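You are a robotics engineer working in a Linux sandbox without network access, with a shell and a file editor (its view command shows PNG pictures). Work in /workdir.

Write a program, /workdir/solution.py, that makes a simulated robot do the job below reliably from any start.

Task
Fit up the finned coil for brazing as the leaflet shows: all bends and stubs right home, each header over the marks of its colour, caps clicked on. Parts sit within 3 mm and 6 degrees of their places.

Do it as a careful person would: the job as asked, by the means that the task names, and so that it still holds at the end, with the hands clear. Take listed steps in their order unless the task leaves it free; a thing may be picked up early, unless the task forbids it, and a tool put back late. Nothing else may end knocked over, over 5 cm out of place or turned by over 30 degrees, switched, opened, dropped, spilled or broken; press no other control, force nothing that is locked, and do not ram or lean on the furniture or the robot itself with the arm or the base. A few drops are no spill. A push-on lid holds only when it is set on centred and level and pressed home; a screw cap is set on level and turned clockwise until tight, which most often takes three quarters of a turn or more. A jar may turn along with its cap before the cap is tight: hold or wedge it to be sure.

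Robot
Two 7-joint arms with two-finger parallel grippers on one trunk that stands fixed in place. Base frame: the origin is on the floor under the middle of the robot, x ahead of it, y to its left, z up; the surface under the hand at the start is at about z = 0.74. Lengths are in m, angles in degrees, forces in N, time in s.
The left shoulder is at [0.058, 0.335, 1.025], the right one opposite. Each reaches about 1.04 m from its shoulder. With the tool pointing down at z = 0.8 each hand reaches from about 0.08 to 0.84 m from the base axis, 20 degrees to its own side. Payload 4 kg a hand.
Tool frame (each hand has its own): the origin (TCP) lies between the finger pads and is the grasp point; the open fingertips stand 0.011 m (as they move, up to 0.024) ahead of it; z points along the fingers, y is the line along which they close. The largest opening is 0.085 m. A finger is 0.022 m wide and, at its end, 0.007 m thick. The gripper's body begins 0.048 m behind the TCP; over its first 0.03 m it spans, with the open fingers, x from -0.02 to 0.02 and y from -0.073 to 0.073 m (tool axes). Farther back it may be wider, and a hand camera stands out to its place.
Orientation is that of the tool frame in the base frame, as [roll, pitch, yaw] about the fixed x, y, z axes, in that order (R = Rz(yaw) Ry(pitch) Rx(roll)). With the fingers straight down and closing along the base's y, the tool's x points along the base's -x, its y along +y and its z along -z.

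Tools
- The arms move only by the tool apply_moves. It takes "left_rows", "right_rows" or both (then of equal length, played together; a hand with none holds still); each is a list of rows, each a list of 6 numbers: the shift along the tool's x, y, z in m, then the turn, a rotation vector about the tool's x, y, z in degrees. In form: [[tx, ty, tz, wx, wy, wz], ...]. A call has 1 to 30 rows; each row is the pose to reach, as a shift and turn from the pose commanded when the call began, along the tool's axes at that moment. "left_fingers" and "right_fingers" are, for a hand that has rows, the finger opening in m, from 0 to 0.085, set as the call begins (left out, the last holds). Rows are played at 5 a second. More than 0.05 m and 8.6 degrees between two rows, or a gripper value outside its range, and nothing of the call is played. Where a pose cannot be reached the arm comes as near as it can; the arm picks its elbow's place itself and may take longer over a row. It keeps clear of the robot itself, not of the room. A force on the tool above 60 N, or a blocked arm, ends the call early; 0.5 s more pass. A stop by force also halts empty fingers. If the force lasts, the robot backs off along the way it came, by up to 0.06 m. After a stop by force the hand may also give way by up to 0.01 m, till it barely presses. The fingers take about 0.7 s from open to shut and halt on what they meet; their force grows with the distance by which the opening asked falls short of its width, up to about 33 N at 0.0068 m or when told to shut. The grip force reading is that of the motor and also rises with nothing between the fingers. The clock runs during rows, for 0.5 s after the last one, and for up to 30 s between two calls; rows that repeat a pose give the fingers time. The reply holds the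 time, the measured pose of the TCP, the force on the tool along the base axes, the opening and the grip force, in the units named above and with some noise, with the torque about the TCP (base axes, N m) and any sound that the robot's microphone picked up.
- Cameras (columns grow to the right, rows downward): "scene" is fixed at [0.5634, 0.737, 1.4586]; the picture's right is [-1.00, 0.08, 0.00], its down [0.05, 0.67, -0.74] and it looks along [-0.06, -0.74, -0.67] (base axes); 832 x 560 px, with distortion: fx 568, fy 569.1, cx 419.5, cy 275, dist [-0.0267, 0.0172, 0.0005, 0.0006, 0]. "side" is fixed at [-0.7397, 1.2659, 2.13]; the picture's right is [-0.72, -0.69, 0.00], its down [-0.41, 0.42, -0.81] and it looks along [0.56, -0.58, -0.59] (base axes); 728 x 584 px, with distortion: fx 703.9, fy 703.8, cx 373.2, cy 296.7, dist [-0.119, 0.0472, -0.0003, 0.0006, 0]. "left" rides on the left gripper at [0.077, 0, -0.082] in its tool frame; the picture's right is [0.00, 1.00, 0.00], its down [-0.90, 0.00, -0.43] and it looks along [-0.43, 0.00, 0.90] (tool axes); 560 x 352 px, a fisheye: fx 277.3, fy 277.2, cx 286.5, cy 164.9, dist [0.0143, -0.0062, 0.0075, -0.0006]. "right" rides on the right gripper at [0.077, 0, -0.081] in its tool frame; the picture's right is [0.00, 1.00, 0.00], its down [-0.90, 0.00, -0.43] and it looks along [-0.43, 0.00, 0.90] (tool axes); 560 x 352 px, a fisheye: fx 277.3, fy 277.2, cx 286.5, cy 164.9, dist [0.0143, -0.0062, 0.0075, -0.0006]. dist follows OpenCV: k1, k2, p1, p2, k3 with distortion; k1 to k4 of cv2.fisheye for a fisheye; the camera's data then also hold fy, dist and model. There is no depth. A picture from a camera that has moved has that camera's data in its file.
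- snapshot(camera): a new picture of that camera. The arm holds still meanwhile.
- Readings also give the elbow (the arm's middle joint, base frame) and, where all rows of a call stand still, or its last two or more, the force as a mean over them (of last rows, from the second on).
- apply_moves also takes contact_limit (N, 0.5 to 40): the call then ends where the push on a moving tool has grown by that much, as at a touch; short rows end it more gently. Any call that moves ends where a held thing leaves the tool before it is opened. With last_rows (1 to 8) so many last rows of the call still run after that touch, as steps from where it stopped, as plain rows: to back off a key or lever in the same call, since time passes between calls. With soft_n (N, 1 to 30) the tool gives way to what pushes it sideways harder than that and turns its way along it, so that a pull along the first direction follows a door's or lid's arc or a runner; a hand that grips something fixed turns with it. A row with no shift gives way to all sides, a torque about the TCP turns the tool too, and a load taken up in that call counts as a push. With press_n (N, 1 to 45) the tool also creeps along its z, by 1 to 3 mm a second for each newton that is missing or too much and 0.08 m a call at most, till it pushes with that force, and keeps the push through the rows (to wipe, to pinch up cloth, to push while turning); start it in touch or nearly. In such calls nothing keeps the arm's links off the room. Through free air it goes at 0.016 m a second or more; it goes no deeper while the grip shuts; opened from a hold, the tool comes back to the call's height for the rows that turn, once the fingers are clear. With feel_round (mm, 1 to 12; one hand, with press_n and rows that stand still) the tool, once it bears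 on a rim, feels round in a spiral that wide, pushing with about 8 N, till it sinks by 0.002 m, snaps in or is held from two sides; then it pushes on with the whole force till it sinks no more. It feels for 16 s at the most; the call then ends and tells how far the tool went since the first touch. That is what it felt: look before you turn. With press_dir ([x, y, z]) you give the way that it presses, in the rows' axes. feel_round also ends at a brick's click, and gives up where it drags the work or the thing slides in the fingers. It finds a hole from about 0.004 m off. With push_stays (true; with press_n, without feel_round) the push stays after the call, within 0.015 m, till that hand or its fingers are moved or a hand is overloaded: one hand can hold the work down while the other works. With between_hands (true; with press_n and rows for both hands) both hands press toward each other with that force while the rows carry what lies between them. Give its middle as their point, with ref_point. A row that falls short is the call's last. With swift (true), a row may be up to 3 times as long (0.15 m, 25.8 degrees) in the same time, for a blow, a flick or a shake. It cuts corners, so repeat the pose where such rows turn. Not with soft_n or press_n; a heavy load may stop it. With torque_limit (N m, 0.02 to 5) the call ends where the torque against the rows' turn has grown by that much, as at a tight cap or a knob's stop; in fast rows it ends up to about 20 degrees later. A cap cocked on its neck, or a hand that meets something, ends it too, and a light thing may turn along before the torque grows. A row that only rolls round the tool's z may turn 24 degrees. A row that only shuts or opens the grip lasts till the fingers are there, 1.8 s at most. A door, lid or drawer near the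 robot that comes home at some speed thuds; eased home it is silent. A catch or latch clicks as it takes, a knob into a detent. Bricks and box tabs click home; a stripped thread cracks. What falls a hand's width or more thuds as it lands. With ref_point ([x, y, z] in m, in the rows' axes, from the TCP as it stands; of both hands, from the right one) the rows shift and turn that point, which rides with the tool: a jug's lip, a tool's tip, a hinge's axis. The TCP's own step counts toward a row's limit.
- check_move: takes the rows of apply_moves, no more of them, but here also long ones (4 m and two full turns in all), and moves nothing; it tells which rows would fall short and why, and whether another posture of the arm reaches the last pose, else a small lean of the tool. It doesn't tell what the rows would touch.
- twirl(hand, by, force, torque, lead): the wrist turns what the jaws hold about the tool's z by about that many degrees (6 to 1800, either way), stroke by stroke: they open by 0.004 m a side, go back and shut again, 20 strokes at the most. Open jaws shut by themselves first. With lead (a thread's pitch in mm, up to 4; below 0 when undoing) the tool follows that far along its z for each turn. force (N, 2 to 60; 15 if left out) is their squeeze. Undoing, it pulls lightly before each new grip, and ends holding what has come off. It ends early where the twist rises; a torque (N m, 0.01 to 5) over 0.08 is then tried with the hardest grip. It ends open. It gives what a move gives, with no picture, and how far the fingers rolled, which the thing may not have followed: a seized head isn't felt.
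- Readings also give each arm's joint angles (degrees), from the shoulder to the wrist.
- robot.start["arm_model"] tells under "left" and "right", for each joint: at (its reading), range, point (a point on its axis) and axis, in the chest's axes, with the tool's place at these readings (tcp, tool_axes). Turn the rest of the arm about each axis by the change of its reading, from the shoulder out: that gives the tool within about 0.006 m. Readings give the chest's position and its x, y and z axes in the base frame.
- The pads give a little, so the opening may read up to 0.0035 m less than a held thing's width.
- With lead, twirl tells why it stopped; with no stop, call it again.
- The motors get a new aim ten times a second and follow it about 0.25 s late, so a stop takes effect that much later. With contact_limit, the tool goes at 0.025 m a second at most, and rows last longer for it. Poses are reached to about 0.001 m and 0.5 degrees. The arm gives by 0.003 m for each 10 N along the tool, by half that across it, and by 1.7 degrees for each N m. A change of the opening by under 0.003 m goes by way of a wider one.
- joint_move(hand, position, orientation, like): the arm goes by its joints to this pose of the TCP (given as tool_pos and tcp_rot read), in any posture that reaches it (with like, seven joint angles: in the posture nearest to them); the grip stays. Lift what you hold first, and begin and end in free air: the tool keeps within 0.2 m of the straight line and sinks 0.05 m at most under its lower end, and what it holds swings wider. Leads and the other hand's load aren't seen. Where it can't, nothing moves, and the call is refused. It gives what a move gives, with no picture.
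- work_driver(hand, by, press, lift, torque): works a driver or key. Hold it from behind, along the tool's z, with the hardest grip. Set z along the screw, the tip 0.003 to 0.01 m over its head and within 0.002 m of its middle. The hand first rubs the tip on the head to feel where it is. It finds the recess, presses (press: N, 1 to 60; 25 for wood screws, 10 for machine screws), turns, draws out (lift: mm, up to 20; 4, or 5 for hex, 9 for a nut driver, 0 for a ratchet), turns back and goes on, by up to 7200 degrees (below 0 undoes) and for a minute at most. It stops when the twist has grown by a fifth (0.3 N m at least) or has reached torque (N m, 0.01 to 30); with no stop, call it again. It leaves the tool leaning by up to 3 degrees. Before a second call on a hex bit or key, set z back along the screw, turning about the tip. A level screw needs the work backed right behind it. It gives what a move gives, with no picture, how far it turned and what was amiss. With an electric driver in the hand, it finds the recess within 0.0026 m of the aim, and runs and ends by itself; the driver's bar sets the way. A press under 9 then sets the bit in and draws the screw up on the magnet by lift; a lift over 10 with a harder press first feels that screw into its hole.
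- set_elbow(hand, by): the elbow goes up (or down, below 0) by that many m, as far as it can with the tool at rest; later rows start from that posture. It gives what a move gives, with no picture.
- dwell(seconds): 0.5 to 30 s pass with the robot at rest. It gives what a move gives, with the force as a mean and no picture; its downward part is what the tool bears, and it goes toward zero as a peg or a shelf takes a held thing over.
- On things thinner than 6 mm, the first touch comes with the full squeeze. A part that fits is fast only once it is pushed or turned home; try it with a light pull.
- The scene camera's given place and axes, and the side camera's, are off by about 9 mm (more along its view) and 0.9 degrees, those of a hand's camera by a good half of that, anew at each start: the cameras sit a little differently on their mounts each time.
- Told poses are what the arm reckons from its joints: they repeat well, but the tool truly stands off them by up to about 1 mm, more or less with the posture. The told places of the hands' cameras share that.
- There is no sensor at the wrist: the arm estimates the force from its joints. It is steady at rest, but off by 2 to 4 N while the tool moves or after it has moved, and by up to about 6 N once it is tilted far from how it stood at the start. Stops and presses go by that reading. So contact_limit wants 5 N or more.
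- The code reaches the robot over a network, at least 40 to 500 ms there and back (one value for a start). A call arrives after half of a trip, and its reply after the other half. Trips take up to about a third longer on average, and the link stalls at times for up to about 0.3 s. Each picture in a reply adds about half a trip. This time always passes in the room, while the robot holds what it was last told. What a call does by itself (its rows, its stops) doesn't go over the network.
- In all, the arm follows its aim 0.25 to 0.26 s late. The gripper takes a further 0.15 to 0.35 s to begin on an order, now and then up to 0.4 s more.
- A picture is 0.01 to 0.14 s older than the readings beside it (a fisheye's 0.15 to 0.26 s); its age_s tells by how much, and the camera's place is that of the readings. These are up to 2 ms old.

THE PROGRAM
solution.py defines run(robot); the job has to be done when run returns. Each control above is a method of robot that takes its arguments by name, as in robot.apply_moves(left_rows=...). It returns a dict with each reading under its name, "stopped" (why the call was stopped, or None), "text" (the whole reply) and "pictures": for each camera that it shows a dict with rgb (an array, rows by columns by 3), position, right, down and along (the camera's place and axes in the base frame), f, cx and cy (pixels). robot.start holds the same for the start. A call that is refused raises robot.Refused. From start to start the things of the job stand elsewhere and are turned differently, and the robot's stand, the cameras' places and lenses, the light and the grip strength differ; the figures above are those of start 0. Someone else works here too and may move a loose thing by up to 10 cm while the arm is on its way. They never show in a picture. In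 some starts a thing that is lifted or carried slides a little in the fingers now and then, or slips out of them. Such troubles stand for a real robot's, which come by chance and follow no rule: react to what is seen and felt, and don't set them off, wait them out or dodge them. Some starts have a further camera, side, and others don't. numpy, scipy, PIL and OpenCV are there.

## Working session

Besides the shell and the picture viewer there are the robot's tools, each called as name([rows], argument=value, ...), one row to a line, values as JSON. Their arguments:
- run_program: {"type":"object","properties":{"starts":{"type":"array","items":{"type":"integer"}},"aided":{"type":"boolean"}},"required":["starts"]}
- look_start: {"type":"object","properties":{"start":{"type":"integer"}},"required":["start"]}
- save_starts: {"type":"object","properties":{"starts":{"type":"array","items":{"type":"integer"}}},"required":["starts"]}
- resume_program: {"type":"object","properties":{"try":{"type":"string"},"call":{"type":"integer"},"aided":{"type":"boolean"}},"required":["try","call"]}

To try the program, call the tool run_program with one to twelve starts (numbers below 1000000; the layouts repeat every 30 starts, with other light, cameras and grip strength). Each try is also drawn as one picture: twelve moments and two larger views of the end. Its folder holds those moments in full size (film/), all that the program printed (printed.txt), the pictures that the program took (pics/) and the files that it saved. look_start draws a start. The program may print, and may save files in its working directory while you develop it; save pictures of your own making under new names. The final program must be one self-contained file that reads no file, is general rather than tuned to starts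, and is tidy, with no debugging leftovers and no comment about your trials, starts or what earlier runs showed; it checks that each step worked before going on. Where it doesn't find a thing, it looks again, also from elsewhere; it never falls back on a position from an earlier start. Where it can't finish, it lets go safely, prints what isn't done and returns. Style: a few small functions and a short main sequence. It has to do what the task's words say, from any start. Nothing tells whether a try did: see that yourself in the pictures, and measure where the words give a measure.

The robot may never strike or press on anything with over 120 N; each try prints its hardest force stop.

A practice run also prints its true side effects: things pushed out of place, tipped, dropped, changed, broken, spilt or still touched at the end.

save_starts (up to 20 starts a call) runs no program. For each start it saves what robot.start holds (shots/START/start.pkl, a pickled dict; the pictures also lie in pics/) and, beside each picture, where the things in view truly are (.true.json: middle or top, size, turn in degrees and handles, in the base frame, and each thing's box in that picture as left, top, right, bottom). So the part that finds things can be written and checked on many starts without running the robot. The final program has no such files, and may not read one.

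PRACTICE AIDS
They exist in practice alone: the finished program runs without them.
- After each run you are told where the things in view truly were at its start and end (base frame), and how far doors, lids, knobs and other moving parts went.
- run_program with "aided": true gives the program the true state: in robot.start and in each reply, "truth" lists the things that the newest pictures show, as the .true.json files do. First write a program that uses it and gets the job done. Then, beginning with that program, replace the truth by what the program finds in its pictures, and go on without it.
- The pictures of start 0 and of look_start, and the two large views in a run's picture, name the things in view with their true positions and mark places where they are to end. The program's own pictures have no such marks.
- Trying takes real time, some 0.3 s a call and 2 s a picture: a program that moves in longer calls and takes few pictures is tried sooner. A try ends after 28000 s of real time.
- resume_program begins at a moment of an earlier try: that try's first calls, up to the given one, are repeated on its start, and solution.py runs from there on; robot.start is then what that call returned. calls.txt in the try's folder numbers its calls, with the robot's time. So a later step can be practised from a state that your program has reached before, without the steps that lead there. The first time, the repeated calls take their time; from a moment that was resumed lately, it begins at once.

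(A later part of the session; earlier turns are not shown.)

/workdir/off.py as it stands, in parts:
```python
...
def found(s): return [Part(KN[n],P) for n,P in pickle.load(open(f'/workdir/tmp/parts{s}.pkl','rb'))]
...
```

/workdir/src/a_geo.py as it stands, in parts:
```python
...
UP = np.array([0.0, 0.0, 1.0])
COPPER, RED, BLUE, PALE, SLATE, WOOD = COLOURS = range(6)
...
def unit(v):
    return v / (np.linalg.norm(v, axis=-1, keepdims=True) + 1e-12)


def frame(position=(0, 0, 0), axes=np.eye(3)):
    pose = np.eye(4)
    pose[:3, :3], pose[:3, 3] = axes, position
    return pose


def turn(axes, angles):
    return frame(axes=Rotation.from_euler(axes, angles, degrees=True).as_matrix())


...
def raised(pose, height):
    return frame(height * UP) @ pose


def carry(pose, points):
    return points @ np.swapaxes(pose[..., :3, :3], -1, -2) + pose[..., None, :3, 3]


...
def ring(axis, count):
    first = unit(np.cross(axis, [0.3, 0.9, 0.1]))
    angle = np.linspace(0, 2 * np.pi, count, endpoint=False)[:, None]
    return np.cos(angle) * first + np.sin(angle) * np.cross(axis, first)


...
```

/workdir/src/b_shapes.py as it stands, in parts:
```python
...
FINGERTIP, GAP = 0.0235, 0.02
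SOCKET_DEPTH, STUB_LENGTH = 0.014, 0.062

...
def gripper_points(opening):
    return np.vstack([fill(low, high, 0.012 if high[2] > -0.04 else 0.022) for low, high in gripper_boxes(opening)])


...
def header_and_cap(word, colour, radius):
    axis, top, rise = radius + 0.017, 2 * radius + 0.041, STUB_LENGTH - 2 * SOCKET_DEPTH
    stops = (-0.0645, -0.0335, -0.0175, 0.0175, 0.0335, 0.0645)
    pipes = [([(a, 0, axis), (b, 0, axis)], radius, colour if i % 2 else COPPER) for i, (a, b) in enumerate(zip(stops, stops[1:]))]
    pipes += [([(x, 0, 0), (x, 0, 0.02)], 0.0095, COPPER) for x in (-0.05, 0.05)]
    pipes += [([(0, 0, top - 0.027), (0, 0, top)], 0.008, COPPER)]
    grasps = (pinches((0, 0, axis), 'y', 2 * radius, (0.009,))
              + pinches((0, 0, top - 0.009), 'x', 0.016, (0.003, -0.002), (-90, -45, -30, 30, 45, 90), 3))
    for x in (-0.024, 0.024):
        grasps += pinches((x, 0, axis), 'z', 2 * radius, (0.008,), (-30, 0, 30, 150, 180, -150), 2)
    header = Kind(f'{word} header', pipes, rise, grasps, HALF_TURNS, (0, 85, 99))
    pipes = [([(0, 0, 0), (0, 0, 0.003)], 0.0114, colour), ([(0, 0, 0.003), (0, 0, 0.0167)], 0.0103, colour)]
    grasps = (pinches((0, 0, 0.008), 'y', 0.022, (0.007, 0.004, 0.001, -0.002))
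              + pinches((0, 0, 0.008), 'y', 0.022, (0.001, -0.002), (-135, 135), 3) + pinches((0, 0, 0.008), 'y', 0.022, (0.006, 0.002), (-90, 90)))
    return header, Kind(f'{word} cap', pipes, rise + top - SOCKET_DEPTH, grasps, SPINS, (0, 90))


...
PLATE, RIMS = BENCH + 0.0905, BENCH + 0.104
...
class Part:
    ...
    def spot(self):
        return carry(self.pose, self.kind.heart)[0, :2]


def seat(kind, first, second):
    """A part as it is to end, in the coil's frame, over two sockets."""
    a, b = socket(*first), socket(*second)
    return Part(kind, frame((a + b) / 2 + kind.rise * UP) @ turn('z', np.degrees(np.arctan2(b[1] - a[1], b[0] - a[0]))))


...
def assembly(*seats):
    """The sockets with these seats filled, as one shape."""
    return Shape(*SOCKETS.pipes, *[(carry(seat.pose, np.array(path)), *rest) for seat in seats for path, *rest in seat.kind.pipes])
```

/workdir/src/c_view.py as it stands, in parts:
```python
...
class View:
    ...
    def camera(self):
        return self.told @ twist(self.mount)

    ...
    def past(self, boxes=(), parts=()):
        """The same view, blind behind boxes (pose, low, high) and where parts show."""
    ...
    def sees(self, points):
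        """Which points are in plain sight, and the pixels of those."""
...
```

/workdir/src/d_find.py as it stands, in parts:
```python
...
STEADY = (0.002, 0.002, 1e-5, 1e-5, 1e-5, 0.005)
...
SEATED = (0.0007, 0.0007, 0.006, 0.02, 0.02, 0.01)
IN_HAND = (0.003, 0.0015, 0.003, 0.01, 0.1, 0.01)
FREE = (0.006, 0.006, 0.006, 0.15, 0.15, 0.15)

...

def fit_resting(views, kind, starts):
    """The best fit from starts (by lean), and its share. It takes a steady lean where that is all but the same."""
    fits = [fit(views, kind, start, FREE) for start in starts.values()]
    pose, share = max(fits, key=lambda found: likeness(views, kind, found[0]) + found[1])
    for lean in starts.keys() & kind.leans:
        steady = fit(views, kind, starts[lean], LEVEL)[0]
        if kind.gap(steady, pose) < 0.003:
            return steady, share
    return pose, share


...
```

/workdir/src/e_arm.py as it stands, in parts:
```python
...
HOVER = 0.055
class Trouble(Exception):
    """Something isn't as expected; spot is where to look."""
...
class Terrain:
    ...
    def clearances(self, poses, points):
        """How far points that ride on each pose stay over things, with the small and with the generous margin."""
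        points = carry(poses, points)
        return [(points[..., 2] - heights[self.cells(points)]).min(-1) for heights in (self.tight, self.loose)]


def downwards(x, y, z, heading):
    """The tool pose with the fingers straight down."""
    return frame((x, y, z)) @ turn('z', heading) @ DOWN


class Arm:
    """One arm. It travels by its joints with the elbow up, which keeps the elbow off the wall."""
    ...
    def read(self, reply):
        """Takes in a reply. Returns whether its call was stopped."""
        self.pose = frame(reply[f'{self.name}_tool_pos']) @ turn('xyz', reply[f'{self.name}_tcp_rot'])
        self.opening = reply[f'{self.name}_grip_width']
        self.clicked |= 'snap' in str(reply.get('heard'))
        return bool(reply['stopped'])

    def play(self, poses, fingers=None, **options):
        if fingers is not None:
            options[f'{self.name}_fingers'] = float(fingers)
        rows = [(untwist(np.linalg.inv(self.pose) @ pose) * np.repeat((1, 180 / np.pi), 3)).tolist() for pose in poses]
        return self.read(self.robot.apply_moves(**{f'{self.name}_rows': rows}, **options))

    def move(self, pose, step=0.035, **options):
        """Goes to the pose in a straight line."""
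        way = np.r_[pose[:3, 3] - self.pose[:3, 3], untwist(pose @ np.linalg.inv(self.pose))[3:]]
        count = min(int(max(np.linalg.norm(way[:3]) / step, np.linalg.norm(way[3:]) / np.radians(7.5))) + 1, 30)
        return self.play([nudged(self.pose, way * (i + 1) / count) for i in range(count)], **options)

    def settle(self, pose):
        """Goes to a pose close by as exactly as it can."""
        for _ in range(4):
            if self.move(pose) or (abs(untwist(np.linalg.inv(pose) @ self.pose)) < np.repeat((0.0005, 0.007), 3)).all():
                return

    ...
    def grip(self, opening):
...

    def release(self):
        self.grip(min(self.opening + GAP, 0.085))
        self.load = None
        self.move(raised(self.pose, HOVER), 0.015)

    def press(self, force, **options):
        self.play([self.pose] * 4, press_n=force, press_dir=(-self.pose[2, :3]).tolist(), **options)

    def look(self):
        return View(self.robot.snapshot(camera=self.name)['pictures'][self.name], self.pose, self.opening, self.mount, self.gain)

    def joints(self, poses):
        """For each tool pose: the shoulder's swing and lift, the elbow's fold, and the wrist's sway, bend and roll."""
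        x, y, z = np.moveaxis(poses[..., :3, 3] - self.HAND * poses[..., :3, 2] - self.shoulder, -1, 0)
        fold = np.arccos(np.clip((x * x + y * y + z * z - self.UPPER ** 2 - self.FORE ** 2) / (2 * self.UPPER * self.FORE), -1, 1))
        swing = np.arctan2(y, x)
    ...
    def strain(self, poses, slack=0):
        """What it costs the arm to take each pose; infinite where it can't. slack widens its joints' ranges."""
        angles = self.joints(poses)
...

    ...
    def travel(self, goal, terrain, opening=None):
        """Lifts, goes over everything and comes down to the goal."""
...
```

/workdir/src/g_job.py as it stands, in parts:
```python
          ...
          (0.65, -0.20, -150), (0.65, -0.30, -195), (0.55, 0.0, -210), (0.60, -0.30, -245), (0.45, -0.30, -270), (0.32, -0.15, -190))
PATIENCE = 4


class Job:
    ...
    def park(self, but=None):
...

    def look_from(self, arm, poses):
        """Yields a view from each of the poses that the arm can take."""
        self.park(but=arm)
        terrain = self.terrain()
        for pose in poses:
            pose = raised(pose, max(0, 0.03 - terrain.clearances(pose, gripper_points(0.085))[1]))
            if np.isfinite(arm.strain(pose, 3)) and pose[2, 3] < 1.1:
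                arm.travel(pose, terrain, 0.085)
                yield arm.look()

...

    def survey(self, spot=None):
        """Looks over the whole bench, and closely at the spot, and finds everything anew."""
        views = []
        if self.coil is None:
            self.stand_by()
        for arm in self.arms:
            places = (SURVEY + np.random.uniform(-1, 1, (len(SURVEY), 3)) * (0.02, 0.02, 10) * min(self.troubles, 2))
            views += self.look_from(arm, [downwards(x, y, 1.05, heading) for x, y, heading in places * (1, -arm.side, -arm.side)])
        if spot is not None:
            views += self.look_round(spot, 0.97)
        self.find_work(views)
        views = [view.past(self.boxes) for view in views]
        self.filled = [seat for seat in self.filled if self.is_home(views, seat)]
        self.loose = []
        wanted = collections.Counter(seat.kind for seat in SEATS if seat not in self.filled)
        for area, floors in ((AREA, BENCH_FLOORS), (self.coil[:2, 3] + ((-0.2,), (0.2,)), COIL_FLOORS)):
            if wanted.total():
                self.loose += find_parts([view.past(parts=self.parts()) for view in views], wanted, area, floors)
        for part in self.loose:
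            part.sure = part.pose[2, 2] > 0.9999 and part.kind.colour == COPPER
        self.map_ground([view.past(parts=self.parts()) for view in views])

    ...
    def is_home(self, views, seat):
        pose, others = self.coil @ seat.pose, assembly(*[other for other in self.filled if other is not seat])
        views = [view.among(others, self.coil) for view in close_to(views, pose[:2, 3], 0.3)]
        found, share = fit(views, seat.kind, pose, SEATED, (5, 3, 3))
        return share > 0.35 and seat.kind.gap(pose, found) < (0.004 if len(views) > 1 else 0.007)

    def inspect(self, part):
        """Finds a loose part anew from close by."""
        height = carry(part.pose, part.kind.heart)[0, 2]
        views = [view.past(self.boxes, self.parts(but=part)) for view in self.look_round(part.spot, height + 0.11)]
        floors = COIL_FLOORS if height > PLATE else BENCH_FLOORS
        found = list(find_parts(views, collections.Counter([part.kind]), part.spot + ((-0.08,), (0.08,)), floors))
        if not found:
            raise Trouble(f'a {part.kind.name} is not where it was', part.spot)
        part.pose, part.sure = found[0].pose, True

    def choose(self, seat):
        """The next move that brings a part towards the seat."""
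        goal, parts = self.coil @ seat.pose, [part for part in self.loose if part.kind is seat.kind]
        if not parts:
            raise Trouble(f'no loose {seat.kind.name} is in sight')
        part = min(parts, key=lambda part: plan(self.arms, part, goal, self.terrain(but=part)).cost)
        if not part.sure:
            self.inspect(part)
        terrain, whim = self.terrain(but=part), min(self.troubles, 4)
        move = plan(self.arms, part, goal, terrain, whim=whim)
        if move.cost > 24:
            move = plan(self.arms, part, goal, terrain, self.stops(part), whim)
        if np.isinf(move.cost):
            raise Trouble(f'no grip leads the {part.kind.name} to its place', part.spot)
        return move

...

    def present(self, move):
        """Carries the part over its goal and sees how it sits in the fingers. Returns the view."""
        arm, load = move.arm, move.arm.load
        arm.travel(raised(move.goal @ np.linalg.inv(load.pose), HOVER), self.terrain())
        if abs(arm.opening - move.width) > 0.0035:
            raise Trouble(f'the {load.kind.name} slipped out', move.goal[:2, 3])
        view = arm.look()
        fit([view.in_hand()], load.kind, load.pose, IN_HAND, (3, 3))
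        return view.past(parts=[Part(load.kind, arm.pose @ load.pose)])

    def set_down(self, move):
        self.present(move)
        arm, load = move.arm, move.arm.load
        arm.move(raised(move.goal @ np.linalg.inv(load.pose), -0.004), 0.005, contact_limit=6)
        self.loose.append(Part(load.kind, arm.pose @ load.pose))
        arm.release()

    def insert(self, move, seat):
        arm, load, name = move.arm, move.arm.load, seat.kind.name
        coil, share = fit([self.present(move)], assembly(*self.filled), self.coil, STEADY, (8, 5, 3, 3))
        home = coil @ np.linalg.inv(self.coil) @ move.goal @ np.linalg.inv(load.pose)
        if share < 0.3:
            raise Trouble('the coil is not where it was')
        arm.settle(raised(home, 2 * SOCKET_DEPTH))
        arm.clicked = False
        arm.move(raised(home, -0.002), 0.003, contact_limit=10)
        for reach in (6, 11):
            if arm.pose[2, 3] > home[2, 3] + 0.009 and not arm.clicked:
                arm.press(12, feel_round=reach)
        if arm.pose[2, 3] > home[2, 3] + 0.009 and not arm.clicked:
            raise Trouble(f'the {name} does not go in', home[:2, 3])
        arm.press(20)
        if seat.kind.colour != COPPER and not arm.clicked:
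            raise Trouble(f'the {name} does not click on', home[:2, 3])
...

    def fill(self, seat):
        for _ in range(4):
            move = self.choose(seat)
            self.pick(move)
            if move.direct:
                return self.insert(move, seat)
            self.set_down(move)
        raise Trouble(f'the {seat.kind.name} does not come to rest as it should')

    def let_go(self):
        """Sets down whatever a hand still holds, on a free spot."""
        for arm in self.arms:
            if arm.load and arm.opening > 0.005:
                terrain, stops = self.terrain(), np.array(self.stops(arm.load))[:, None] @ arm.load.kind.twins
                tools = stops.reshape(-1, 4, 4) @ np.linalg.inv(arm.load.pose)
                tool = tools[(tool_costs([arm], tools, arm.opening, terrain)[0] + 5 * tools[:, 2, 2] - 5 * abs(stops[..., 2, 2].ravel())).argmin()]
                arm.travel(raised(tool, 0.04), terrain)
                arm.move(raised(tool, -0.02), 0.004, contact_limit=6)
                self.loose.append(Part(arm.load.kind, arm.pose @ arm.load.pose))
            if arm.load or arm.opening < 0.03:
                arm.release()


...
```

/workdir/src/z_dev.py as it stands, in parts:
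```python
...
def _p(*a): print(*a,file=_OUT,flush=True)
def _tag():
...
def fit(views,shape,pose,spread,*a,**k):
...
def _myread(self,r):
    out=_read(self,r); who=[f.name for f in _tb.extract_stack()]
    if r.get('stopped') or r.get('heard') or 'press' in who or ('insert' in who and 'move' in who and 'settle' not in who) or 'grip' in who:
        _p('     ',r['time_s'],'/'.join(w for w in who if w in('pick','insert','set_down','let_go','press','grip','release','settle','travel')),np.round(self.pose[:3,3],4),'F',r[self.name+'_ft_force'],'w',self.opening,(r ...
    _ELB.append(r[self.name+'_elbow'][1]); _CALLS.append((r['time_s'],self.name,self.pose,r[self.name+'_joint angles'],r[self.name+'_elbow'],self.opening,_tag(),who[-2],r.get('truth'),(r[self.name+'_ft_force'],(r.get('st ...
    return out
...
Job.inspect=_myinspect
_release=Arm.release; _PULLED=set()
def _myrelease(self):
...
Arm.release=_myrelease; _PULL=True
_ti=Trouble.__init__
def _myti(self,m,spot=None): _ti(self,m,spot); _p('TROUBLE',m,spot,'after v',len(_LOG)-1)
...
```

```bash
cd /workdir && python3 - <<'EOF'
def rep(a,b):
    global s
    assert s.count(a)==1,(s.count(a),a)
    s=s.replace(a,b)
def between(a,b,new):
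    global s
    i=s.index(a); j=s.index(b,i); s=s[:i]+new+s[j:]
s=open('src/e_arm.py').read()
between("    def release(self):","    def look(self):",'''    def release(self):
        """Opens, backs away along the fingers and rises."""
        self.grip(min(self.opening + GAP, 0.085))
        self.load, back = None, self.pose @ frame(-0.015 * UP)
        self.play([back, back, raised(back, 0.02), raised(back, 0.04)])

    def lower(self, pose, force):
        """Comes straight down towards the pose until it bears on something. Returns how high over the pose that is."""
        if self.pose[2, 3] < pose[2, 3] + 0.04:
            self.move(raised(self.pose, pose[2, 3] + 0.04 - self.pose[2, 3]), 0.01)
        self.settle(raised(pose, 0.04))
        self.move(raised(pose, -0.015), 0.003, contact_limit=force)
        return self.pose[2, 3] - pose[2, 3]

''')
open('src/e_arm.py','w').write(s)

s=open('src/g_job.py').read()
between("    def look_from(self","    def survey(self",'''    def look_from(self, arm, choices):
        """Yields a view for each list of poses, from the first of them that the arm can take."""
        self.park(but=arm)
        terrain = self.terrain()
        for poses in map(np.array, choices):
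            poses[:, 2, 3] += np.maximum(0, 0.03 - terrain.clearances(poses, gripper_points(0.085))[1])
            for pose in poses[np.isfinite(arm.strain(poses, 3)) & (poses[:, 2, 3] < 1.1)][:1]:
                arm.travel(pose, terrain, 0.085)
                yield arm.look()

    def look_round(self, spot, height):
        """Views of a point from all sides."""
        leans = sorted(itertools.product((0, -15, 15, -30, 30), repeat=2), key=np.linalg.norm)
        return list(self.look_from(self.arms[int(spot[1] > 0)], [
            [frame((*spot, height)) @ turn('xy', lean) @ downwards(0, 0, 0.11, heading) @ frame((0.03, 0, 0)) @ turn('y', -10) for lean in leans]
            for heading in range(36, 360, 72)]))

''')
rep("[downwards(x, y, 1.05, heading) for x, y, heading","[[downwards(x, y, 1.05, heading)] for x, y, heading")
rep("self.look_round(spot, 0.97)","self.look_round(spot, RIMS)")
rep("self.look_round(part.spot, height + 0.11)","self.look_round(part.spot, height)")
rep("(0.004 if len(views) > 1 else 0.007)","0.004")
between("        if not found:\n","    def choose(",'''        if not found:
            raise Trouble(f'a {part.kind.name} is not where it was', part.spot)
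        part.pose, part.sure = found[0].pose, True
        if part.kind.colour != COPPER and shade(views, part, CAP_HEIGHT) < shade(views, part, 0):
            part.pose = part.pose @ frame(CAP_HEIGHT * UP) @ turn('y', 180)

''')
between("    def present(self","    def fill(self",'''    def present(self, move):
        """Carries the part over its goal. Returns the tool's pose at that goal."""
        arm, load = move.arm, move.arm.load
        tool = move.goal @ np.linalg.inv(load.pose)
        arm.travel(raised(tool, HOVER), self.terrain())
        if abs(arm.opening - move.width) > 0.0035:
            raise Trouble(f'the {load.kind.name} slipped out', move.goal[:2, 3])
        return tool

    def set_down(self, move):
        arm, load = move.arm, move.arm.load
        arm.lower(self.present(move), 6)
        self.loose.append(Part(load.kind, arm.pose @ load.pose))
        arm.release()

    def insert(self, move, seat):
        """Puts the held part into its seat and pushes it home."""
        arm, load, home = move.arm, move.arm.load, self.present(move)
        view = arm.look().past(parts=[Part(load.kind, arm.pose @ load.pose)])
        coil, share = fit([view], assembly(*self.filled), self.coil, STEADY, (8, 5, 3, 3))
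        if share < 0.3:
            raise Trouble('the coil is not where it was')
        home, arm.clicked = coil @ np.linalg.inv(self.coil) @ home, False
        if not feel_in(arm, home):
            raise Trouble(f'the {seat.kind.name} does not go in', home[:2, 3])
        for force in (20, 32):
            arm.move(raised(arm.pose, -force / 1000), 0.002, contact_limit=force)
            if seat.kind.colour == COPPER or arm.clicked:
                arm.release()
                return self.filled.append(seat)
        raise Trouble(f'the {seat.kind.name} does not click on', home[:2, 3])

''')
rep("PATIENCE = 4\n\n",'''PATIENCE = 6


def feel_in(arm, home):
    """Lowers the held part onto its seat. Returns whether it has sunk past the rims.

    A part that stops high may have missed or may have slid in the fingers, so the rims' height is then felt with the part itself.
    """
    rims, height = SOCKET_DEPTH, arm.lower(home, 10)
    if height > SOCKET_DEPTH / 2:
        rims = max(height, arm.lower(home @ frame((0, 0.008, 0)), 8))
        arm.lower(home, 10)
    for reach in (6, 11, None):
        if arm.pose[2, 3] < home[2, 3] + rims - SOCKET_DEPTH / 2 or arm.clicked:
            return True
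        if reach:
            arm.play([arm.pose] * 4, press_n=12, press_dir=(-arm.pose[2, :3]).tolist(), feel_round=reach)
    return False

''')
rep('''                arm.travel(raised(tool, 0.04), terrain)
                arm.move(raised(tool, -0.02), 0.004, contact_limit=6)
''','''                arm.travel(raised(tool, HOVER), terrain)
                arm.lower(tool, 6)
''')
open('src/g_job.py','w').write(s)

s=open('src/b_shapes.py').read()
rep("SOCKET_DEPTH, STUB_LENGTH = 0.014, 0.062","SOCKET_DEPTH, STUB_LENGTH, CAP_HEIGHT = 0.014, 0.062, 0.0167")
rep("(0, 0, 0.0167)]","(0, 0, CAP_HEIGHT)]")
open('src/b_shapes.py','w').write(s)

s=open('src/d_find.py').read()
rep("IN_HAND = (0.003, 0.0015, 0.003, 0.01, 0.1, 0.01)\n","")
rep("def fit_resting(",'''def shade(views, cap, height):
    """How bright the cap's end at that height looks beside the whole cap. The open end is dark; an unseen one counts as middling."""
    disc = carry(cap.pose, height * UP + np.r_[0.002 * ring(UP, 6), 0.005 * ring(UP, 12)])
    skin, ratios = carry(cap.pose, cap.kind.skin), []
    for view in views:
        (seen, end), whole = view.sees(disc), view.sees(skin)[1]
        if seen.all() and unit(view.camera[:3, 3] - disc[0]) @ unit(disc.mean(0) - skin.mean(0)) > 0.3:
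            ratios.append(np.median(view.rgb[end].sum(1)) / np.percentile(view.rgb[whole].sum(1), 85))
    return np.mean(ratios) if ratios else 0.7


def fit_resting(''')
open('src/d_find.py','w').write(s)

s=open('src/z_dev.py').read()
between("_release=Arm.release","_ti=Trouble",'''_shade=shade
def shade(views,cap,h):
    r=_shade(views,cap,h); _p(f'   shade {cap.kind.name} {h} {r:.2f}'); return r
_lower=Arm.lower
def _mylower(self,pose,force):
    h=_lower(self,pose,force); _p(f'   lower {_tag()} {h*1e3:.1f} off',np.round((self.pose-pose)[:2,3]*1e3,1)); return h
Arm.lower=_mylower
''')
rep("if r.get('stopped') or r.get('heard') or 'press' in who or ('insert' in who and 'move' in who and 'settle' not in who) or 'grip' in who:","if r.get('stopped') and 'lower' not in who or r.get('heard') or who[-3] in('feel_in','grip') or who[-4]=='insert' and who[-3]=='move':")
rep("'press','grip'","'feel_in','grip'")
open('src/z_dev.py','w').write(s)
EOF
./build.sh src/*.py; python3 c12.py 0
```

```text
0: 5s
```

run_program(starts=[1,2,7,9,14,17,21,29], aided=true)

```text
start 1: the program ran to its end; ended at 2072 s after 1159 calls; force stops 0; side effects: none; picture: runs/017_start1/film.png
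truly, at the start (base frame, m): finned coil middle [0.539, 0.148, 0.792], turned -169.0 degrees; short bend middle [0.374, 0.457, 0.776], turned -90.0 degrees; short bend middle [0.346, 0.352, 0.772], turned -2.0 degrees; short bend middle [0.436, 0.457, 0.776], turned -90.0 degrees; short bend middle [0.436, 0.357, 0.776], turned -90.0 degrees; short bend middle [0.498, 0.457, 0.776], turned -90.0 degrees; short bend middle [0.498, 0.357, 0.776], turned -90.0 degrees; short bend middle [0.56, 0.457, 0.776], turned -90.0 degrees; short bend middle [0.56, 0.357, 0.776], turned -90.0 degrees; short bend middle [0.622, 0.457, 0.776], turned -90.0 degrees; short bend middle [0.622, 0.357, 0.776], turned -90.0 degrees; long bend middle [0.374, -0.19, 0.776], turned -90.0 degrees; long bend middle [0.432, -0.19, 0.776], turned -90.0 degrees; stub tube middle [0.322, -0.074, 0.771], turned -31.0 degrees; stub tube middle [0.587, -0.366, 0.748], turned 3.0 degrees; stub tube middle [0.38, -0.37, 0.748], turned -173.0 degrees
truly, at the end (base frame, m): finned coil middle [0.539, 0.148, 0.792], turned -169.0 degrees; short bend middle [0.579, 0.207, 0.857], turned 101.0 degrees; short bend middle [0.402, 0.198, 0.857], turned 11.0 degrees; short bend middle [0.598, 0.109, 0.857], turned -79.0 degrees; short bend middle [0.637, 0.167, 0.857], turned -79.0 degrees; short bend middle [0.676, 0.098, 0.857], turned -169.0 degrees; short bend middle [0.5, 0.217, 0.857], turned 11.0 degrees; short bend middle [0.548, 0.099, 0.857], turned -79.0 degrees; short bend middle [0.46, 0.159, 0.857], turned 11.0 degrees; short bend middle [0.479, 0.06, 0.857], turned 11.0 degrees; short bend middle [0.421, 0.1, 0.857], turned 11.0 degrees; long bend middle [0.515, 0.143, 0.857], turned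 -124.0 degrees; long bend middle [0.652, 0.221, 0.857], turned -34.0 degrees; stub tube middle [0.672, 0.25, 0.861], turned 95.0 degrees; stub tube middle [0.387, 0.144, 0.861], turned -45.0 degrees; stub tube middle [0.406, 0.046, 0.861], turned 23.0 degrees
All parts are home.
views 125 real 1294 elbow -0.43

start 2: the program ran to its end; ended at 2414 s after 1525 calls; force stops 0; side effects: none; picture: runs/017_start2/film.png
truly, at the start (base frame, m): finned coil middle [0.51, -0.008, 0.792], turned -90.0 degrees; short bend middle [0.377, 0.388, 0.776], turned -96.0 degrees; short bend middle [0.366, 0.289, 0.776], turned -96.0 degrees; short bend middle [0.439, 0.381, 0.776], turned -96.0 degrees; short bend middle [0.428, 0.282, 0.776], turned -96.0 degrees; short bend middle [0.501, 0.375, 0.776], turned -96.0 degrees; short bend middle [0.49, 0.275, 0.776], turned -96.0 degrees; short bend middle [0.562, 0.368, 0.776], turned -96.0 degrees; short bend middle [0.551, 0.268, 0.776], turned -96.0 degrees; short bend middle [0.624, 0.361, 0.776], turned -96.0 degrees; short bend middle [0.613, 0.261, 0.776], turned -96.0 degrees; long bend middle [0.374, -0.29, 0.776], turned -90.0 degrees; long bend middle [0.432, -0.29, 0.776], turned -90.0 degrees; stub tube middle [0.688, -0.368, 0.771], turned -38.0 degrees; stub tube middle [0.658, -0.016, 0.771], turned 62.0 degrees; stub tube middle [0.323, -0.469, 0.771], turned 2.0 degrees
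truly, at the end (base frame, m): finned coil middle [0.51, -0.008, 0.792], turned -90.0 degrees; short bend middle [0.534, -0.133, 0.857], turned 90.0 degrees; short bend middle [0.485, -0.083, 0.857], turned 90.0 degrees; short bend middle [0.585, -0.084, 0.857], turned 90.0 degrees; short bend middle [0.441, 0.239, 0.761], turned -104.0 degrees; short bend middle [0.461, 0.042, 0.857], turned 0.0 degrees; short bend middle [0.56, -0.008, 0.857], turned 0.0 degrees; short bend middle [0.511, 0.092, 0.857], turned 0.0 degrees; short bend middle [0.586, 0.116, 0.857], turned -90.0 degrees; short bend middle [0.561, 0.042, 0.857], turned 0.0 degrees; short bend middle [0.435, -0.032, 0.857], turned 89.0 degrees; long bend middle [0.51, -0.033, 0.857], turned 135.0 degrees; long bend middle [0.461, 0.117, 0.857], turned -135.0 degrees; stub tube middle [0.688, -0.368, 0.771], turned -38.0 degrees; stub tube middle [0.658, -0.016, 0.771], turned 62.0 degrees; stub tube middle [0.323, -0.469, 0.771], turned 2.0 degrees
Looking again: the left arm was held up, or lost its load
Looking again: no grip leads the short bend to its place
Looking again: no grip leads the short bend to its place
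Looking again: no grip leads the short bend to its place
Looking again: no grip leads the short bend to its place
Looking again: no grip leads the short bend to its place
Not fitted: {'short bend': 1, 'stub': 4, 'red header': 1, 'blue header': 1, 'red cap': 1, 'blue cap': 1}
views 217 real 1557 elbow -0.42

start 7: the program ran to its end; ended at 914 s after 632 calls; force stops 0; side effects: none; picture: runs/017_start7/film.png
truly, at the start (base frame, m): finned coil middle [0.539, 0.028, 0.792], turned -90.0 degrees; short bend middle [0.424, 0.42, 0.776], turned -90.0 degrees; short bend middle [0.424, 0.32, 0.776], turned -90.0 degrees; short bend middle [0.486, 0.42, 0.776], turned -90.0 degrees; short bend middle [0.486, 0.32, 0.776], turned -90.0 degrees; short bend middle [0.548, 0.42, 0.776], turned -90.0 degrees; short bend middle [0.548, 0.32, 0.776], turned -90.0 degrees; short bend middle [0.61, 0.42, 0.776], turned -90.0 degrees; short bend middle [0.61, 0.32, 0.776], turned -90.0 degrees; short bend middle [0.672, 0.42, 0.776], turned -90.0 degrees; short bend middle [0.672, 0.32, 0.776], turned -90.0 degrees; long bend middle [0.424, -0.24, 0.776], turned -90.0 degrees; long bend middle [0.482, -0.24, 0.776], turned -90.0 degrees; stub tube middle [0.375, -0.258, 0.771], turned -44.0 degrees; stub tube middle [0.592, -0.443, 0.771], turned -23.0 degrees; stub tube middle [0.736, -0.377, 0.748], turned -80.0 degrees
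truly, at the end (base frame, m): finned coil middle [0.539, 0.028, 0.792], turned -90.0 degrees; short bend middle [0.489, 0.078, 0.857], turned -180.0 degrees; short bend middle [0.614, 0.153, 0.857], turned -90.0 degrees; short bend middle [0.464, 0.003, 0.857], turned -90.0 degrees; short bend middle [0.564, -0.097, 0.857], turned -90.0 degrees; short bend middle [0.514, -0.047, 0.857], turned -90.0 degrees; short bend middle [0.589, 0.078, 0.857], turned -180.0 degrees; short bend middle [0.614, -0.047, 0.857], turned 90.0 degrees; short bend middle [0.589, 0.028, 0.857], turned 0.0 degrees; short bend middle [0.464, -0.097, 0.857], turned -90.0 degrees; short bend middle [0.539, 0.128, 0.857], turned 0.0 degrees; long bend middle [0.539, 0.003, 0.857], turned -45.0 degrees; long bend middle [0.489, 0.153, 0.857], turned -135.0 degrees; stub tube middle [0.464, 0.178, 0.861], turned -54.0 degrees; stub tube middle [0.514, -0.122, 0.861], turned -28.0 degrees; stub tube middle [0.614, -0.122, 0.861], turned 71.0 degrees
Looking again: the right arm has no clear way
Looking again: the right arm has no clear way
Looking again: the right arm has no clear way
Looking again: the right arm has no clear way
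Looking again: the right arm has no clear way
Looking again: the right arm has no clear way
Not fitted: {'red header': 1, 'blue header': 1, 'red cap': 1, 'blue cap': 1}
views 61 real 628 elbow -0.45

start 9: the program ran to its end; ended at 1781 s after 1194 calls; force stops 0; side effects: none; picture: runs/017_start9/film.png
truly, at the start (base frame, m): finned coil middle [0.422, 0.09, 0.792], turned -91.0 degrees; short bend middle [0.252, 0.46, 0.776], turned -84.0 degrees; short bend middle [0.263, 0.36, 0.776], turned -84.0 degrees; short bend middle [0.313, 0.467, 0.776], turned -84.0 degrees; short bend middle [0.324, 0.367, 0.776], turned -84.0 degrees; short bend middle [0.375, 0.473, 0.776], turned -84.0 degrees; short bend middle [0.386, 0.374, 0.776], turned -84.0 degrees; short bend middle [0.437, 0.48, 0.776], turned -84.0 degrees; short bend middle [0.448, 0.381, 0.776], turned -84.0 degrees; short bend middle [0.498, 0.487, 0.776], turned -84.0 degrees; short bend middle [0.509, 0.388, 0.776], turned -84.0 degrees; long bend middle [0.274, -0.19, 0.776], turned -90.0 degrees; long bend middle [0.332, -0.19, 0.776], turned -90.0 degrees; stub tube middle [0.269, -0.052, 0.771], turned -19.0 degrees; stub tube middle [0.228, -0.041, 0.771], turned 160.0 degrees; stub tube middle [0.268, 0.021, 0.771], turned -27.0 degrees
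truly, at the end (base frame, m): finned coil middle [0.422, 0.09, 0.792], turned -91.0 degrees; short bend middle [0.396, 0.016, 0.857], turned -91.0 degrees; short bend middle [0.345, -0.033, 0.857], turned -91.0 degrees; short bend middle [0.347, 0.066, 0.857], turned 89.0 degrees; short bend middle [0.373, 0.141, 0.857], turned 179.0 degrees; short bend middle [0.445, -0.036, 0.857], turned 89.0 degrees; short bend middle [0.424, 0.19, 0.857], turned 179.0 degrees; short bend middle [0.472, 0.089, 0.857], turned -1.0 degrees; short bend middle [0.5, 0.214, 0.857], turned 89.0 degrees; short bend middle [0.496, 0.014, 0.857], turned -91.0 degrees; short bend middle [0.473, 0.139, 0.857], turned 179.0 degrees; long bend middle [0.422, 0.065, 0.857], turned -46.0 degrees; long bend middle [0.375, 0.216, 0.857], turned 44.0 degrees; stub tube middle [0.494, -0.061, 0.861], turned 8.0 degrees; stub tube middle [0.45, 0.24, 0.861], turned -85.0 degrees; stub tube middle [0.35, 0.242, 0.861], turned 91.0 degrees
Looking again: a red cap is not where it was
All parts are home.
views 138 real 1188 elbow -0.36

start 14: the program ran to its end; ended at 1681 s after 1046 calls; force stops 0; side effects: none; picture: runs/017_start14/film.png
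truly, at the start (base frame, m): finned coil middle [0.402, 0.134, 0.792], turned -91.0 degrees; short bend middle [0.27, 0.52, 0.776], turned -93.0 degrees; short bend middle [0.264, 0.42, 0.776], turned -93.0 degrees; short bend middle [0.331, 0.517, 0.776], turned -93.0 degrees; short bend middle [0.326, 0.417, 0.776], turned -93.0 degrees; short bend middle [0.393, 0.514, 0.776], turned -93.0 degrees; short bend middle [0.388, 0.414, 0.776], turned -93.0 degrees; short bend middle [0.455, 0.51, 0.776], turned -93.0 degrees; short bend middle [0.45, 0.41, 0.776], turned -93.0 degrees; short bend middle [0.517, 0.507, 0.776], turned -93.0 degrees; short bend middle [0.512, 0.407, 0.776], turned -93.0 degrees; long bend middle [0.274, -0.14, 0.776], turned -90.0 degrees; long bend middle [0.332, -0.14, 0.776], turned -90.0 degrees; stub tube middle [0.484, -0.281, 0.78], turned 160.0 degrees; stub tube middle [0.48, -0.351, 0.771], turned -101.0 degrees; stub tube middle [0.358, -0.334, 0.771], turned 14.0 degrees
truly, at the end (base frame, m): finned coil middle [0.402, 0.134, 0.792], turned -91.0 degrees; short bend middle [0.375, 0.06, 0.857], turned 89.0 degrees; short bend middle [0.324, 0.011, 0.857], turned -92.0 degrees; short bend middle [0.475, 0.057, 0.857], turned 88.0 degrees; short bend middle [0.452, 0.133, 0.857], turned 178.0 degrees; short bend middle [0.424, 0.008, 0.857], turned 89.0 degrees; short bend middle [0.353, 0.185, 0.857], turned 179.0 degrees; short bend middle [0.453, 0.183, 0.857], turned -1.0 degrees; short bend middle [0.404, 0.234, 0.857], turned 179.0 degrees; short bend middle [0.327, 0.111, 0.857], turned -92.0 degrees; short bend middle [0.48, 0.257, 0.857], turned 89.0 degrees; long bend middle [0.401, 0.109, 0.857], turned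 -46.0 degrees; long bend middle [0.355, 0.26, 0.857], turned 44.0 degrees; stub tube middle [0.33, 0.286, 0.861], turned 20.0 degrees; stub tube middle [0.43, 0.283, 0.861], turned 136.0 degrees; stub tube middle [0.374, -0.015, 0.861], turned 126.0 degrees
All parts are home.
views 109 real 1084 elbow -0.36

start 17: the program ran to its end; ended at 2141 s after 1592 calls; force stops 0; side effects: none; picture: runs/017_start17/film.png
truly, at the start (base frame, m): finned coil middle [0.553, -0.004, 0.792], turned -92.0 degrees; short bend middle [0.351, 0.375, 0.776], turned -90.0 degrees; short bend middle [0.35, 0.275, 0.776], turned -90.0 degrees; short bend middle [0.413, 0.375, 0.776], turned -90.0 degrees; short bend middle [0.412, 0.275, 0.776], turned -90.0 degrees; short bend middle [0.475, 0.374, 0.776], turned -90.0 degrees; short bend middle [0.474, 0.274, 0.776], turned -90.0 degrees; short bend middle [0.537, 0.374, 0.776], turned -90.0 degrees; short bend middle [0.536, 0.274, 0.776], turned -90.0 degrees; short bend middle [0.599, 0.373, 0.776], turned -90.0 degrees; short bend middle [0.598, 0.273, 0.776], turned -90.0 degrees; long bend middle [0.38, -0.293, 0.776], turned -91.0 degrees; long bend middle [0.438, -0.294, 0.776], turned -91.0 degrees; stub tube middle [0.751, -0.158, 0.771], turned -178.0 degrees; stub tube middle [0.793, -0.26, 0.771], turned 176.0 degrees; stub tube middle [0.312, -0.221, 0.771], turned 56.0 degrees
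truly, at the end (base frame, m): finned coil middle [0.553, -0.004, 0.792], turned -92.0 degrees; short bend middle [0.474, -0.126, 0.857], turned 88.0 degrees; short bend middle [0.632, 0.118, 0.857], turned -92.0 degrees; short bend middle [0.525, -0.078, 0.857], turned 88.0 degrees; short bend middle [0.603, -0.006, 0.857], turned 178.0 degrees; short bend middle [0.625, -0.082, 0.857], turned 88.0 degrees; short bend middle [0.504, 0.048, 0.857], turned -2.0 degrees; short bend middle [0.574, -0.13, 0.857], turned -92.0 degrees; short bend middle [0.477, -0.026, 0.857], turned -92.0 degrees; short bend middle [0.604, 0.044, 0.857], turned -2.0 degrees; short bend middle [0.556, 0.096, 0.857], turned -2.0 degrees; long bend middle [0.507, 0.123, 0.857], turned -137.0 degrees; long bend middle [0.552, -0.029, 0.857], turned 133.0 degrees; stub tube middle [0.583, 0.145, 0.861], turned -151.0 degrees; stub tube middle [0.623, -0.157, 0.861], turned -105.0 degrees; stub tube middle [0.483, 0.149, 0.861], turned 33.0 degrees
Looking again: the right arm has no clear way
Looking again: the right arm has no clear way
Looking again: the right arm has no clear way
Looking again: the right arm has no clear way
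Looking again: the right arm has no clear way
Looking again: the right arm has no clear way
Not fitted: {'blue cap': 1}
views 193 real 1483 elbow -0.40

start 21: the program ran to its end; ended at 1865 s after 1049 calls; force stops 0; side effects: none; picture: runs/017_start21/film.png
truly, at the start (base frame, m): finned coil middle [0.627, 0.036, 0.792], turned -91.0 degrees; short bend middle [0.467, 0.422, 0.776], turned -89.0 degrees; short bend middle [0.469, 0.322, 0.776], turned -89.0 degrees; short bend middle [0.529, 0.423, 0.776], turned -89.0 degrees; short bend middle [0.531, 0.323, 0.776], turned -89.0 degrees; short bend middle [0.591, 0.424, 0.776], turned -89.0 degrees; short bend middle [0.593, 0.324, 0.776], turned -89.0 degrees; short bend middle [0.653, 0.426, 0.776], turned -89.0 degrees; short bend middle [0.655, 0.326, 0.776], turned -89.0 degrees; short bend middle [0.773, 0.414, 0.748], turned 91.0 degrees; short bend middle [0.717, 0.327, 0.776], turned -89.0 degrees; long bend middle [0.474, -0.24, 0.776], turned -90.0 degrees; long bend middle [0.532, -0.24, 0.776], turned -90.0 degrees; stub tube middle [0.444, -0.379, 0.78], turned -157.0 degrees; stub tube middle [0.412, -0.19, 0.771], turned 149.0 degrees; stub tube middle [0.486, -0.133, 0.771], turned 2.0 degrees
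truly, at the end (base frame, m): finned coil middle [0.627, 0.036, 0.792], turned -91.0 degrees; short bend middle [0.677, 0.035, 0.857], turned 178.0 degrees; short bend middle [0.705, 0.16, 0.857], turned 89.0 degrees; short bend middle [0.552, 0.013, 0.857], turned -91.0 degrees; short bend middle [0.629, 0.136, 0.857], turned 178.0 degrees; short bend middle [0.649, -0.09, 0.857], turned -91.0 degrees; short bend middle [0.678, 0.085, 0.857], turned -1.0 degrees; short bend middle [0.7, -0.041, 0.857], turned -91.0 degrees; short bend middle [0.579, 0.087, 0.857], turned -1.0 degrees; short bend middle [0.549, -0.087, 0.857], turned 89.0 degrees; short bend middle [0.601, -0.038, 0.857], turned -91.0 degrees; long bend middle [0.58, 0.162, 0.857], turned 44.0 degrees; long bend middle [0.627, 0.011, 0.857], turned 134.0 degrees; stub tube middle [0.599, -0.113, 0.861], turned -164.0 degrees; stub tube middle [0.656, 0.185, 0.861], turned -148.0 degrees; stub tube middle [0.556, 0.188, 0.861], turned -36.0 degrees
All parts are home.
views 114 real 1211 elbow -0.37

start 29: the program ran to its end; ended at 2876 s after 1984 calls; force stops 0; side effects: none; picture: runs/017_start29/film.png
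truly, at the start (base frame, m): finned coil middle [0.654, 0.152, 0.792], turned -87.0 degrees; short bend middle [0.413, 0.506, 0.767], turned -89.0 degrees; short bend middle [0.474, 0.42, 0.776], turned -90.0 degrees; short bend middle [0.536, 0.52, 0.776], turned -90.0 degrees; short bend middle [0.536, 0.42, 0.776], turned -90.0 degrees; short bend middle [0.598, 0.52, 0.776], turned -90.0 degrees; short bend middle [0.598, 0.42, 0.776], turned -90.0 degrees; short bend middle [0.66, 0.52, 0.776], turned -90.0 degrees; short bend middle [0.66, 0.42, 0.776], turned -90.0 degrees; short bend middle [0.722, 0.52, 0.776], turned -90.0 degrees; short bend middle [0.722, 0.42, 0.776], turned -90.0 degrees; long bend middle [0.474, -0.14, 0.776], turned -90.0 degrees; long bend middle [0.532, -0.14, 0.776], turned -90.0 degrees; stub tube middle [0.565, -0.064, 0.771], turned 14.0 degrees; stub tube middle [0.524, -0.328, 0.771], turned -2.0 degrees; stub tube middle [0.704, -0.398, 0.771], turned -60.0 degrees
truly, at the end (base frame, m): finned coil middle [0.654, 0.152, 0.792], turned -87.0 degrees; short bend middle [0.649, 0.252, 0.857], turned -177.0 degrees; short bend middle [0.723, 0.281, 0.857], turned -87.0 degrees; short bend middle [0.685, 0.029, 0.857], turned 93.0 degrees; short bend middle [0.581, 0.123, 0.857], turned 93.0 degrees; short bend middle [0.704, 0.155, 0.857], turned 3.0 degrees; short bend middle [0.602, 0.2, 0.857], turned -177.0 degrees; short bend middle [0.733, 0.081, 0.857], turned 93.0 degrees; short bend middle [0.702, 0.205, 0.857], turned -177.0 degrees; short bend middle [0.585, 0.024, 0.857], turned 93.0 degrees; short bend middle [0.633, 0.076, 0.857], turned -87.0 degrees; long bend middle [0.598, 0.274, 0.857], turned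 48.0 degrees; long bend middle [0.655, 0.127, 0.857], turned -42.0 degrees; stub tube middle [0.572, 0.298, 0.861], turned 81.0 degrees; stub tube middle [0.672, 0.303, 0.861], turned 64.0 degrees; stub tube middle [0.637, 0.001, 0.861], turned -7.0 degrees
Looking again: the stub does not come up
Looking again: no grip leads the stub to its place
Looking again: no grip leads the stub to its place
Looking again: no grip leads the stub to its place
Looking again: no grip leads the stub to its place
Looking again: no grip leads the stub to its place
Not fitted: {'stub': 1}
views 259 real 1960 elbow -0.38
```

```bash
cd /workdir; for s in 2 7 17 29 9; do echo "== $s"; grep -v "is_home\|find_work" runs/017_start$s/dev.txt | grep -m2 -B9 -A2 "TROUBLE" | cut -c1-250; done; grep -h "shade" runs/017_start*/dev.txt | paste - - | awk '{print $2,$5,$10}' | tr '\n' ';'
```

```text
== 2
      587.1 pick/grip [0.49   0.2754 0.8025] F [0.4, -0.4, 3.4] w 0.0151  
   insert coil v39 share 0.86 d [ 0.  -0.4 -0.  -0.   0.   0. ] 
   lower fill/insert 0.9 off [-0.6  0.3]
      609.5 insert [ 0.5602 -0.0089  0.8837] F [0.7, 0.5, 2.8] w 0.0151 in row 9 (left hand): the force on the tool changed by as much as w 
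      610.8 insert/release/grip [ 0.5604 -0.0083  0.8837] F [0.9, -0.3, 1.4] w 0.0355  
seat 8 short bend left cost 8.5 direct True from [0.4289 0.2818 0.7497] lean 0 tool lean 15/15 home z 0.8823 real 450
   pick short bend v40 share 0.95 d [-0.2  0.6 -0.  -0.  -0.1 -0.4] gap 0.8
      627.1 pick/grip [0.429  0.2842 0.8022] F [1.9, -1.0, 3.2] w 0.0151  
      632.5 insert/travel [0.4942 0.2297 0.9266] F [1.2, -0.3, 2.1] w 0.0 (left hand): the held thing left the tool; the commanded pose is no 
TROUBLE the left arm was held up, or lost its load [0.4942 0.2297] after v 40
      634.0 let_go/release/grip [0.4942 0.2297 0.9267] F [1.2, 0.1, 1.9] w 0.0199  
SURVEY v41-69 filled 8 loose 12 real 613 [('stub', [0.609, -0.437, 0.748], 90), ('short bend', [0.467, 0.235, 0.754], 76)]
--
      995.1 insert/release/grip [ 0.5338 -0.1333  0.8828] F [1.0, -0.2, 0.8] w 0.0355  
seat 10 short bend left cost 8.2 direct True from [0.3672 0.2887 0.7496] lean 0 tool lean 0/0 home z 0.8825 real 683
   pick short bend v74 share 0.95 d [-0.3  0.  -0.   0.1  0.1 -0.2] gap 0.4
      1019.3 pick/grip [0.3664 0.2885 0.8025] F [0.7, -1.7, 3.6] w 0.0151  
   insert coil v75 share 0.85 d [-0.   0.3 -0.   0.  -0.  -0. ] 
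   lower fill/insert 0.7 off [ 0.1 -0.7]
      1046.3 insert [ 0.4854 -0.0828  0.8836] F [1.9, -0.8, 2.5] w 0.0151 in row 9 (left hand): the force on the tool changed by as much as w 
      1047.7 insert/release/grip [ 0.485  -0.0825  0.8834] F [2.0, -1.2, 1.3] w 0.0355  
   inspect short bend v76-80 lean 76 78 gap 2.3
TROUBLE no grip leads the short bend to its place [0.42219331 0.23898023] after v 80
SURVEY v81-109 filled 11 loose 9 real 893 [('stub', [0.609, -0.436, 0.748], 90), ('short bend', [0.467, 0.235, 0.755], 78)]
   inspect short bend v110-114 lean 78 79 gap 1.3
== 7
   inspect stub v54-58 lean 90 90 gap 2.4
seat 15 stub right cost 41.9 direct True from [ 0.7037 -0.3818  0.7479] lean 90 tool lean 0/90 home z 0.8800 real 602
   pick stub v59 share 0.73 d [ 0.1 -0.  -0.1  0.  -0.  -0. ] gap 0.2
      889.6 pick/grip [ 0.7533 -0.3734  0.7655] F [-0.6, 0.4, 1.2] w 0.0156  
   insert coil v60 share 0.86 d [ 0.7 -0.6 -0.  -0.  -0.   0.4] 
   lower fill/insert -0.9 off [-0.3  0.5]
      910.7 insert [ 0.6187 -0.1391  0.8723] F [2.0, -0.3, 5.1] w 0.0156 in row 11 (right hand): the force on the tool changed by as much as 
      911.9 insert/release/grip [ 0.6187 -0.1392  0.8722] F [2.5, -0.6, 3.7] w 0.0356  
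seat 16 red header right cost 8.7 direct True from [ 0.6021 -0.2802  0.7502] lean 0 tool lean 15/15 home z 0.9200 real 628
TROUBLE the right arm has no clear way None after v 60
TROUBLE the right arm has no clear way None after v 60
TROUBLE the right arm has no clear way None after v 60
TROUBLE the right arm has no clear way None after v 60
== 17
   shade red cap 0 0.70
   inspect red cap v66-70 lean 0 0 gap 2.3
seat 18 red cap left cost 8.0 direct True from [ 0.3395 -0.0189  0.7397] lean 0 tool lean 0/0 home z 0.9515 real 772
   pick red cap v71 share 0.92 d [-1.2  0.4  0.   0.   0.   0. ] gap 1.3
      1125.8 pick/grip [ 0.3382 -0.0183  0.7638] F [0.1, -0.7, 0.8] w 0.0224  
   insert coil v72 share 0.77 d [ 0.1 -0.2  0.   0.   0.  -0.1] 
   lower fill/insert 1.8 off [0.6 0.1]
      1142.3 insert [0.5322 0.1465 0.9476] F [-0.7, -0.9, 0.9] w 0.0216 in row 11 (left hand): the force on the tool changed by as much as  snap
      1143.7 insert/release/grip [0.5314 0.1461 0.9467] F [-1.7, -0.4, 0.0] w 0.0412  
TROUBLE the right arm has no clear way None after v 72
SURVEY v73-96 filled 19 loose 1 real 918 [('blue cap', [0.436, -0.396, 0.76], 0)]
TROUBLE the right arm has no clear way None after v 96
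SURVEY v97-120 filled 19 loose 1 real 1041 [('blue cap', [0.436, -0.396, 0.76], 0)]
TROUBLE the right arm has no clear way None after v 120
== 29
   insert coil v53 share 0.81 d [ 1.3 -0.1  0.  -0.  -0.   0.1] 
   lower fill/insert -0.9 off [-0.2 -0.2]
      865.6 insert [0.6368 0.0013 0.8861] F [-0.2, -0.1, 0.7] w 0.0161 in row 10 (right hand): the force on the tool changed by as much as 
      867.0 insert/release/grip [0.6367 0.0014 0.8854] F [0.2, -1.3, 0.0] w 0.0364  
   inspect stub v54-58 lean 98 81 gap 1.8
seat 15 stub right cost 22.5 direct True from [ 0.5202 -0.0138  0.7475] lean 81 tool lean 38/45 home z 0.8780 real 668
   pick stub v59 share 0.85 d [ 1.  -2.7  0.1 -0.   0.   0.8] gap 3.1
      930.0 pick/grip [ 0.5312 -0.0595  0.772 ] F [0.4, -2.0, -0.2] w 0.0156  
      932.1 pick [ 0.5318 -0.0595  0.7877] F [0.4, -1.1, -0.1] w 0.0 in row 5 (right hand): the held thing left the tool; the commanded  
TROUBLE the stub does not come up [ 0.52390487 -0.04422431] after v 59
      933.4 let_go/release/grip [ 0.5317 -0.0595  0.7876] F [0.7, -0.7, -0.5] w 0.02  
SURVEY v60-88 filled 15 loose 5 real 827 [('stub', [0.527, -0.074, 0.748], 90)]
--
seat 19 blue cap left cost 12.5 direct True from [ 0.5346 -0.242   0.7615] lean 0 tool lean 15/15 home z 0.9598 real 1041
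   pick blue cap v112 share 0.75 d [-0.5 -0.2  0.  -0.   0.  -0. ] gap 0.5
      1556.0 pick/grip [ 0.5314 -0.2382  0.789 ] F [1.7, -1.3, -2.1] w 0.0224  
   insert coil v113 share 0.86 d [-0.   0.2  0.   0.  -0.  -0. ] 
      1569.6 insert/feel_in [0.6832 0.0053 0.9613] F [1.5, -0.4, -0.5] w 0.0224 in row 19 (left hand): the force on the tool changed by as much as  snap
   lower fill/insert 0.8 off [ 0.5 -0.2]
      1572.4 insert [0.6845 0.0041 0.9591] F [-0.6, 0.5, 19.0] w 0.0216  
      1574.5 insert/release/grip [0.6842 0.0043 0.9594] F [2.2, -0.6, -2.1] w 0.0416  
SURVEY v114-137 filled 19 loose 1 real 1199 [('stub', [0.737, 0.007, 0.831], 0)]
TROUBLE no grip leads the stub to its place [0.73698164 0.00723966] after v 137
SURVEY v138-166 filled 19 loose 1 real 1375 [('stub', [0.737, 0.006, 0.83], 0)]
TROUBLE no grip leads the stub to its place [0.73696469 0.00607432] after v 166
== 9
      1003.1 insert/release/grip [ 0.4439 -0.0611  0.9223] F [0.5, 1.0, 0.5] w 0.048  
   shade red cap 0.0167 0.70
   shade red cap 0 0.59
   inspect red cap v60-64 lean 90 90 gap 3.7
seat 18 red cap right cost 36.2 direct False from [ 0.2628 -0.3485  0.7512] lean 90 tool lean 15/15 home z 0.7719 real 739
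   pick red cap v65 share 1.00 d [ 0.9 -0.1 -0.  -0.  -0.  -0.2] gap 0.9
      1060.4 pick/grip [ 0.2704 -0.3554  0.7723] F [1.4, 1.3, 0.4] w 0.0229  
   lower fill/set_down 0.1 off [0.1 0.4]
      1084.8 set_down/release/grip [ 0.6445 -0.199   0.7723] F [2.8, 0.4, 0.9] w 0.0429  
TROUBLE a red cap is not where it was [ 0.65013571 -0.19957569] after v 70
SURVEY v71-99 filled 18 loose 2 real 931 [('red cap', [0.64, -0.199, 0.751], 90), ('blue cap', [0.332, -0.291, 0.76], 0)]
   shade red cap 0.0167 0.24
red 0.95 0.70;blue 1.00 0.70;red 0.70 0.61;red 0.59 0.11;blue 0.99 0.70;red 0.99 0.70;red 0.99 0.70;red 0.99 0.70;blue 0.99 0.70;red 0.99 0.70;blue 1.00 0.70;red 0.70 0.59;red 0.24 0.56;blue 0.99 0.70;
```

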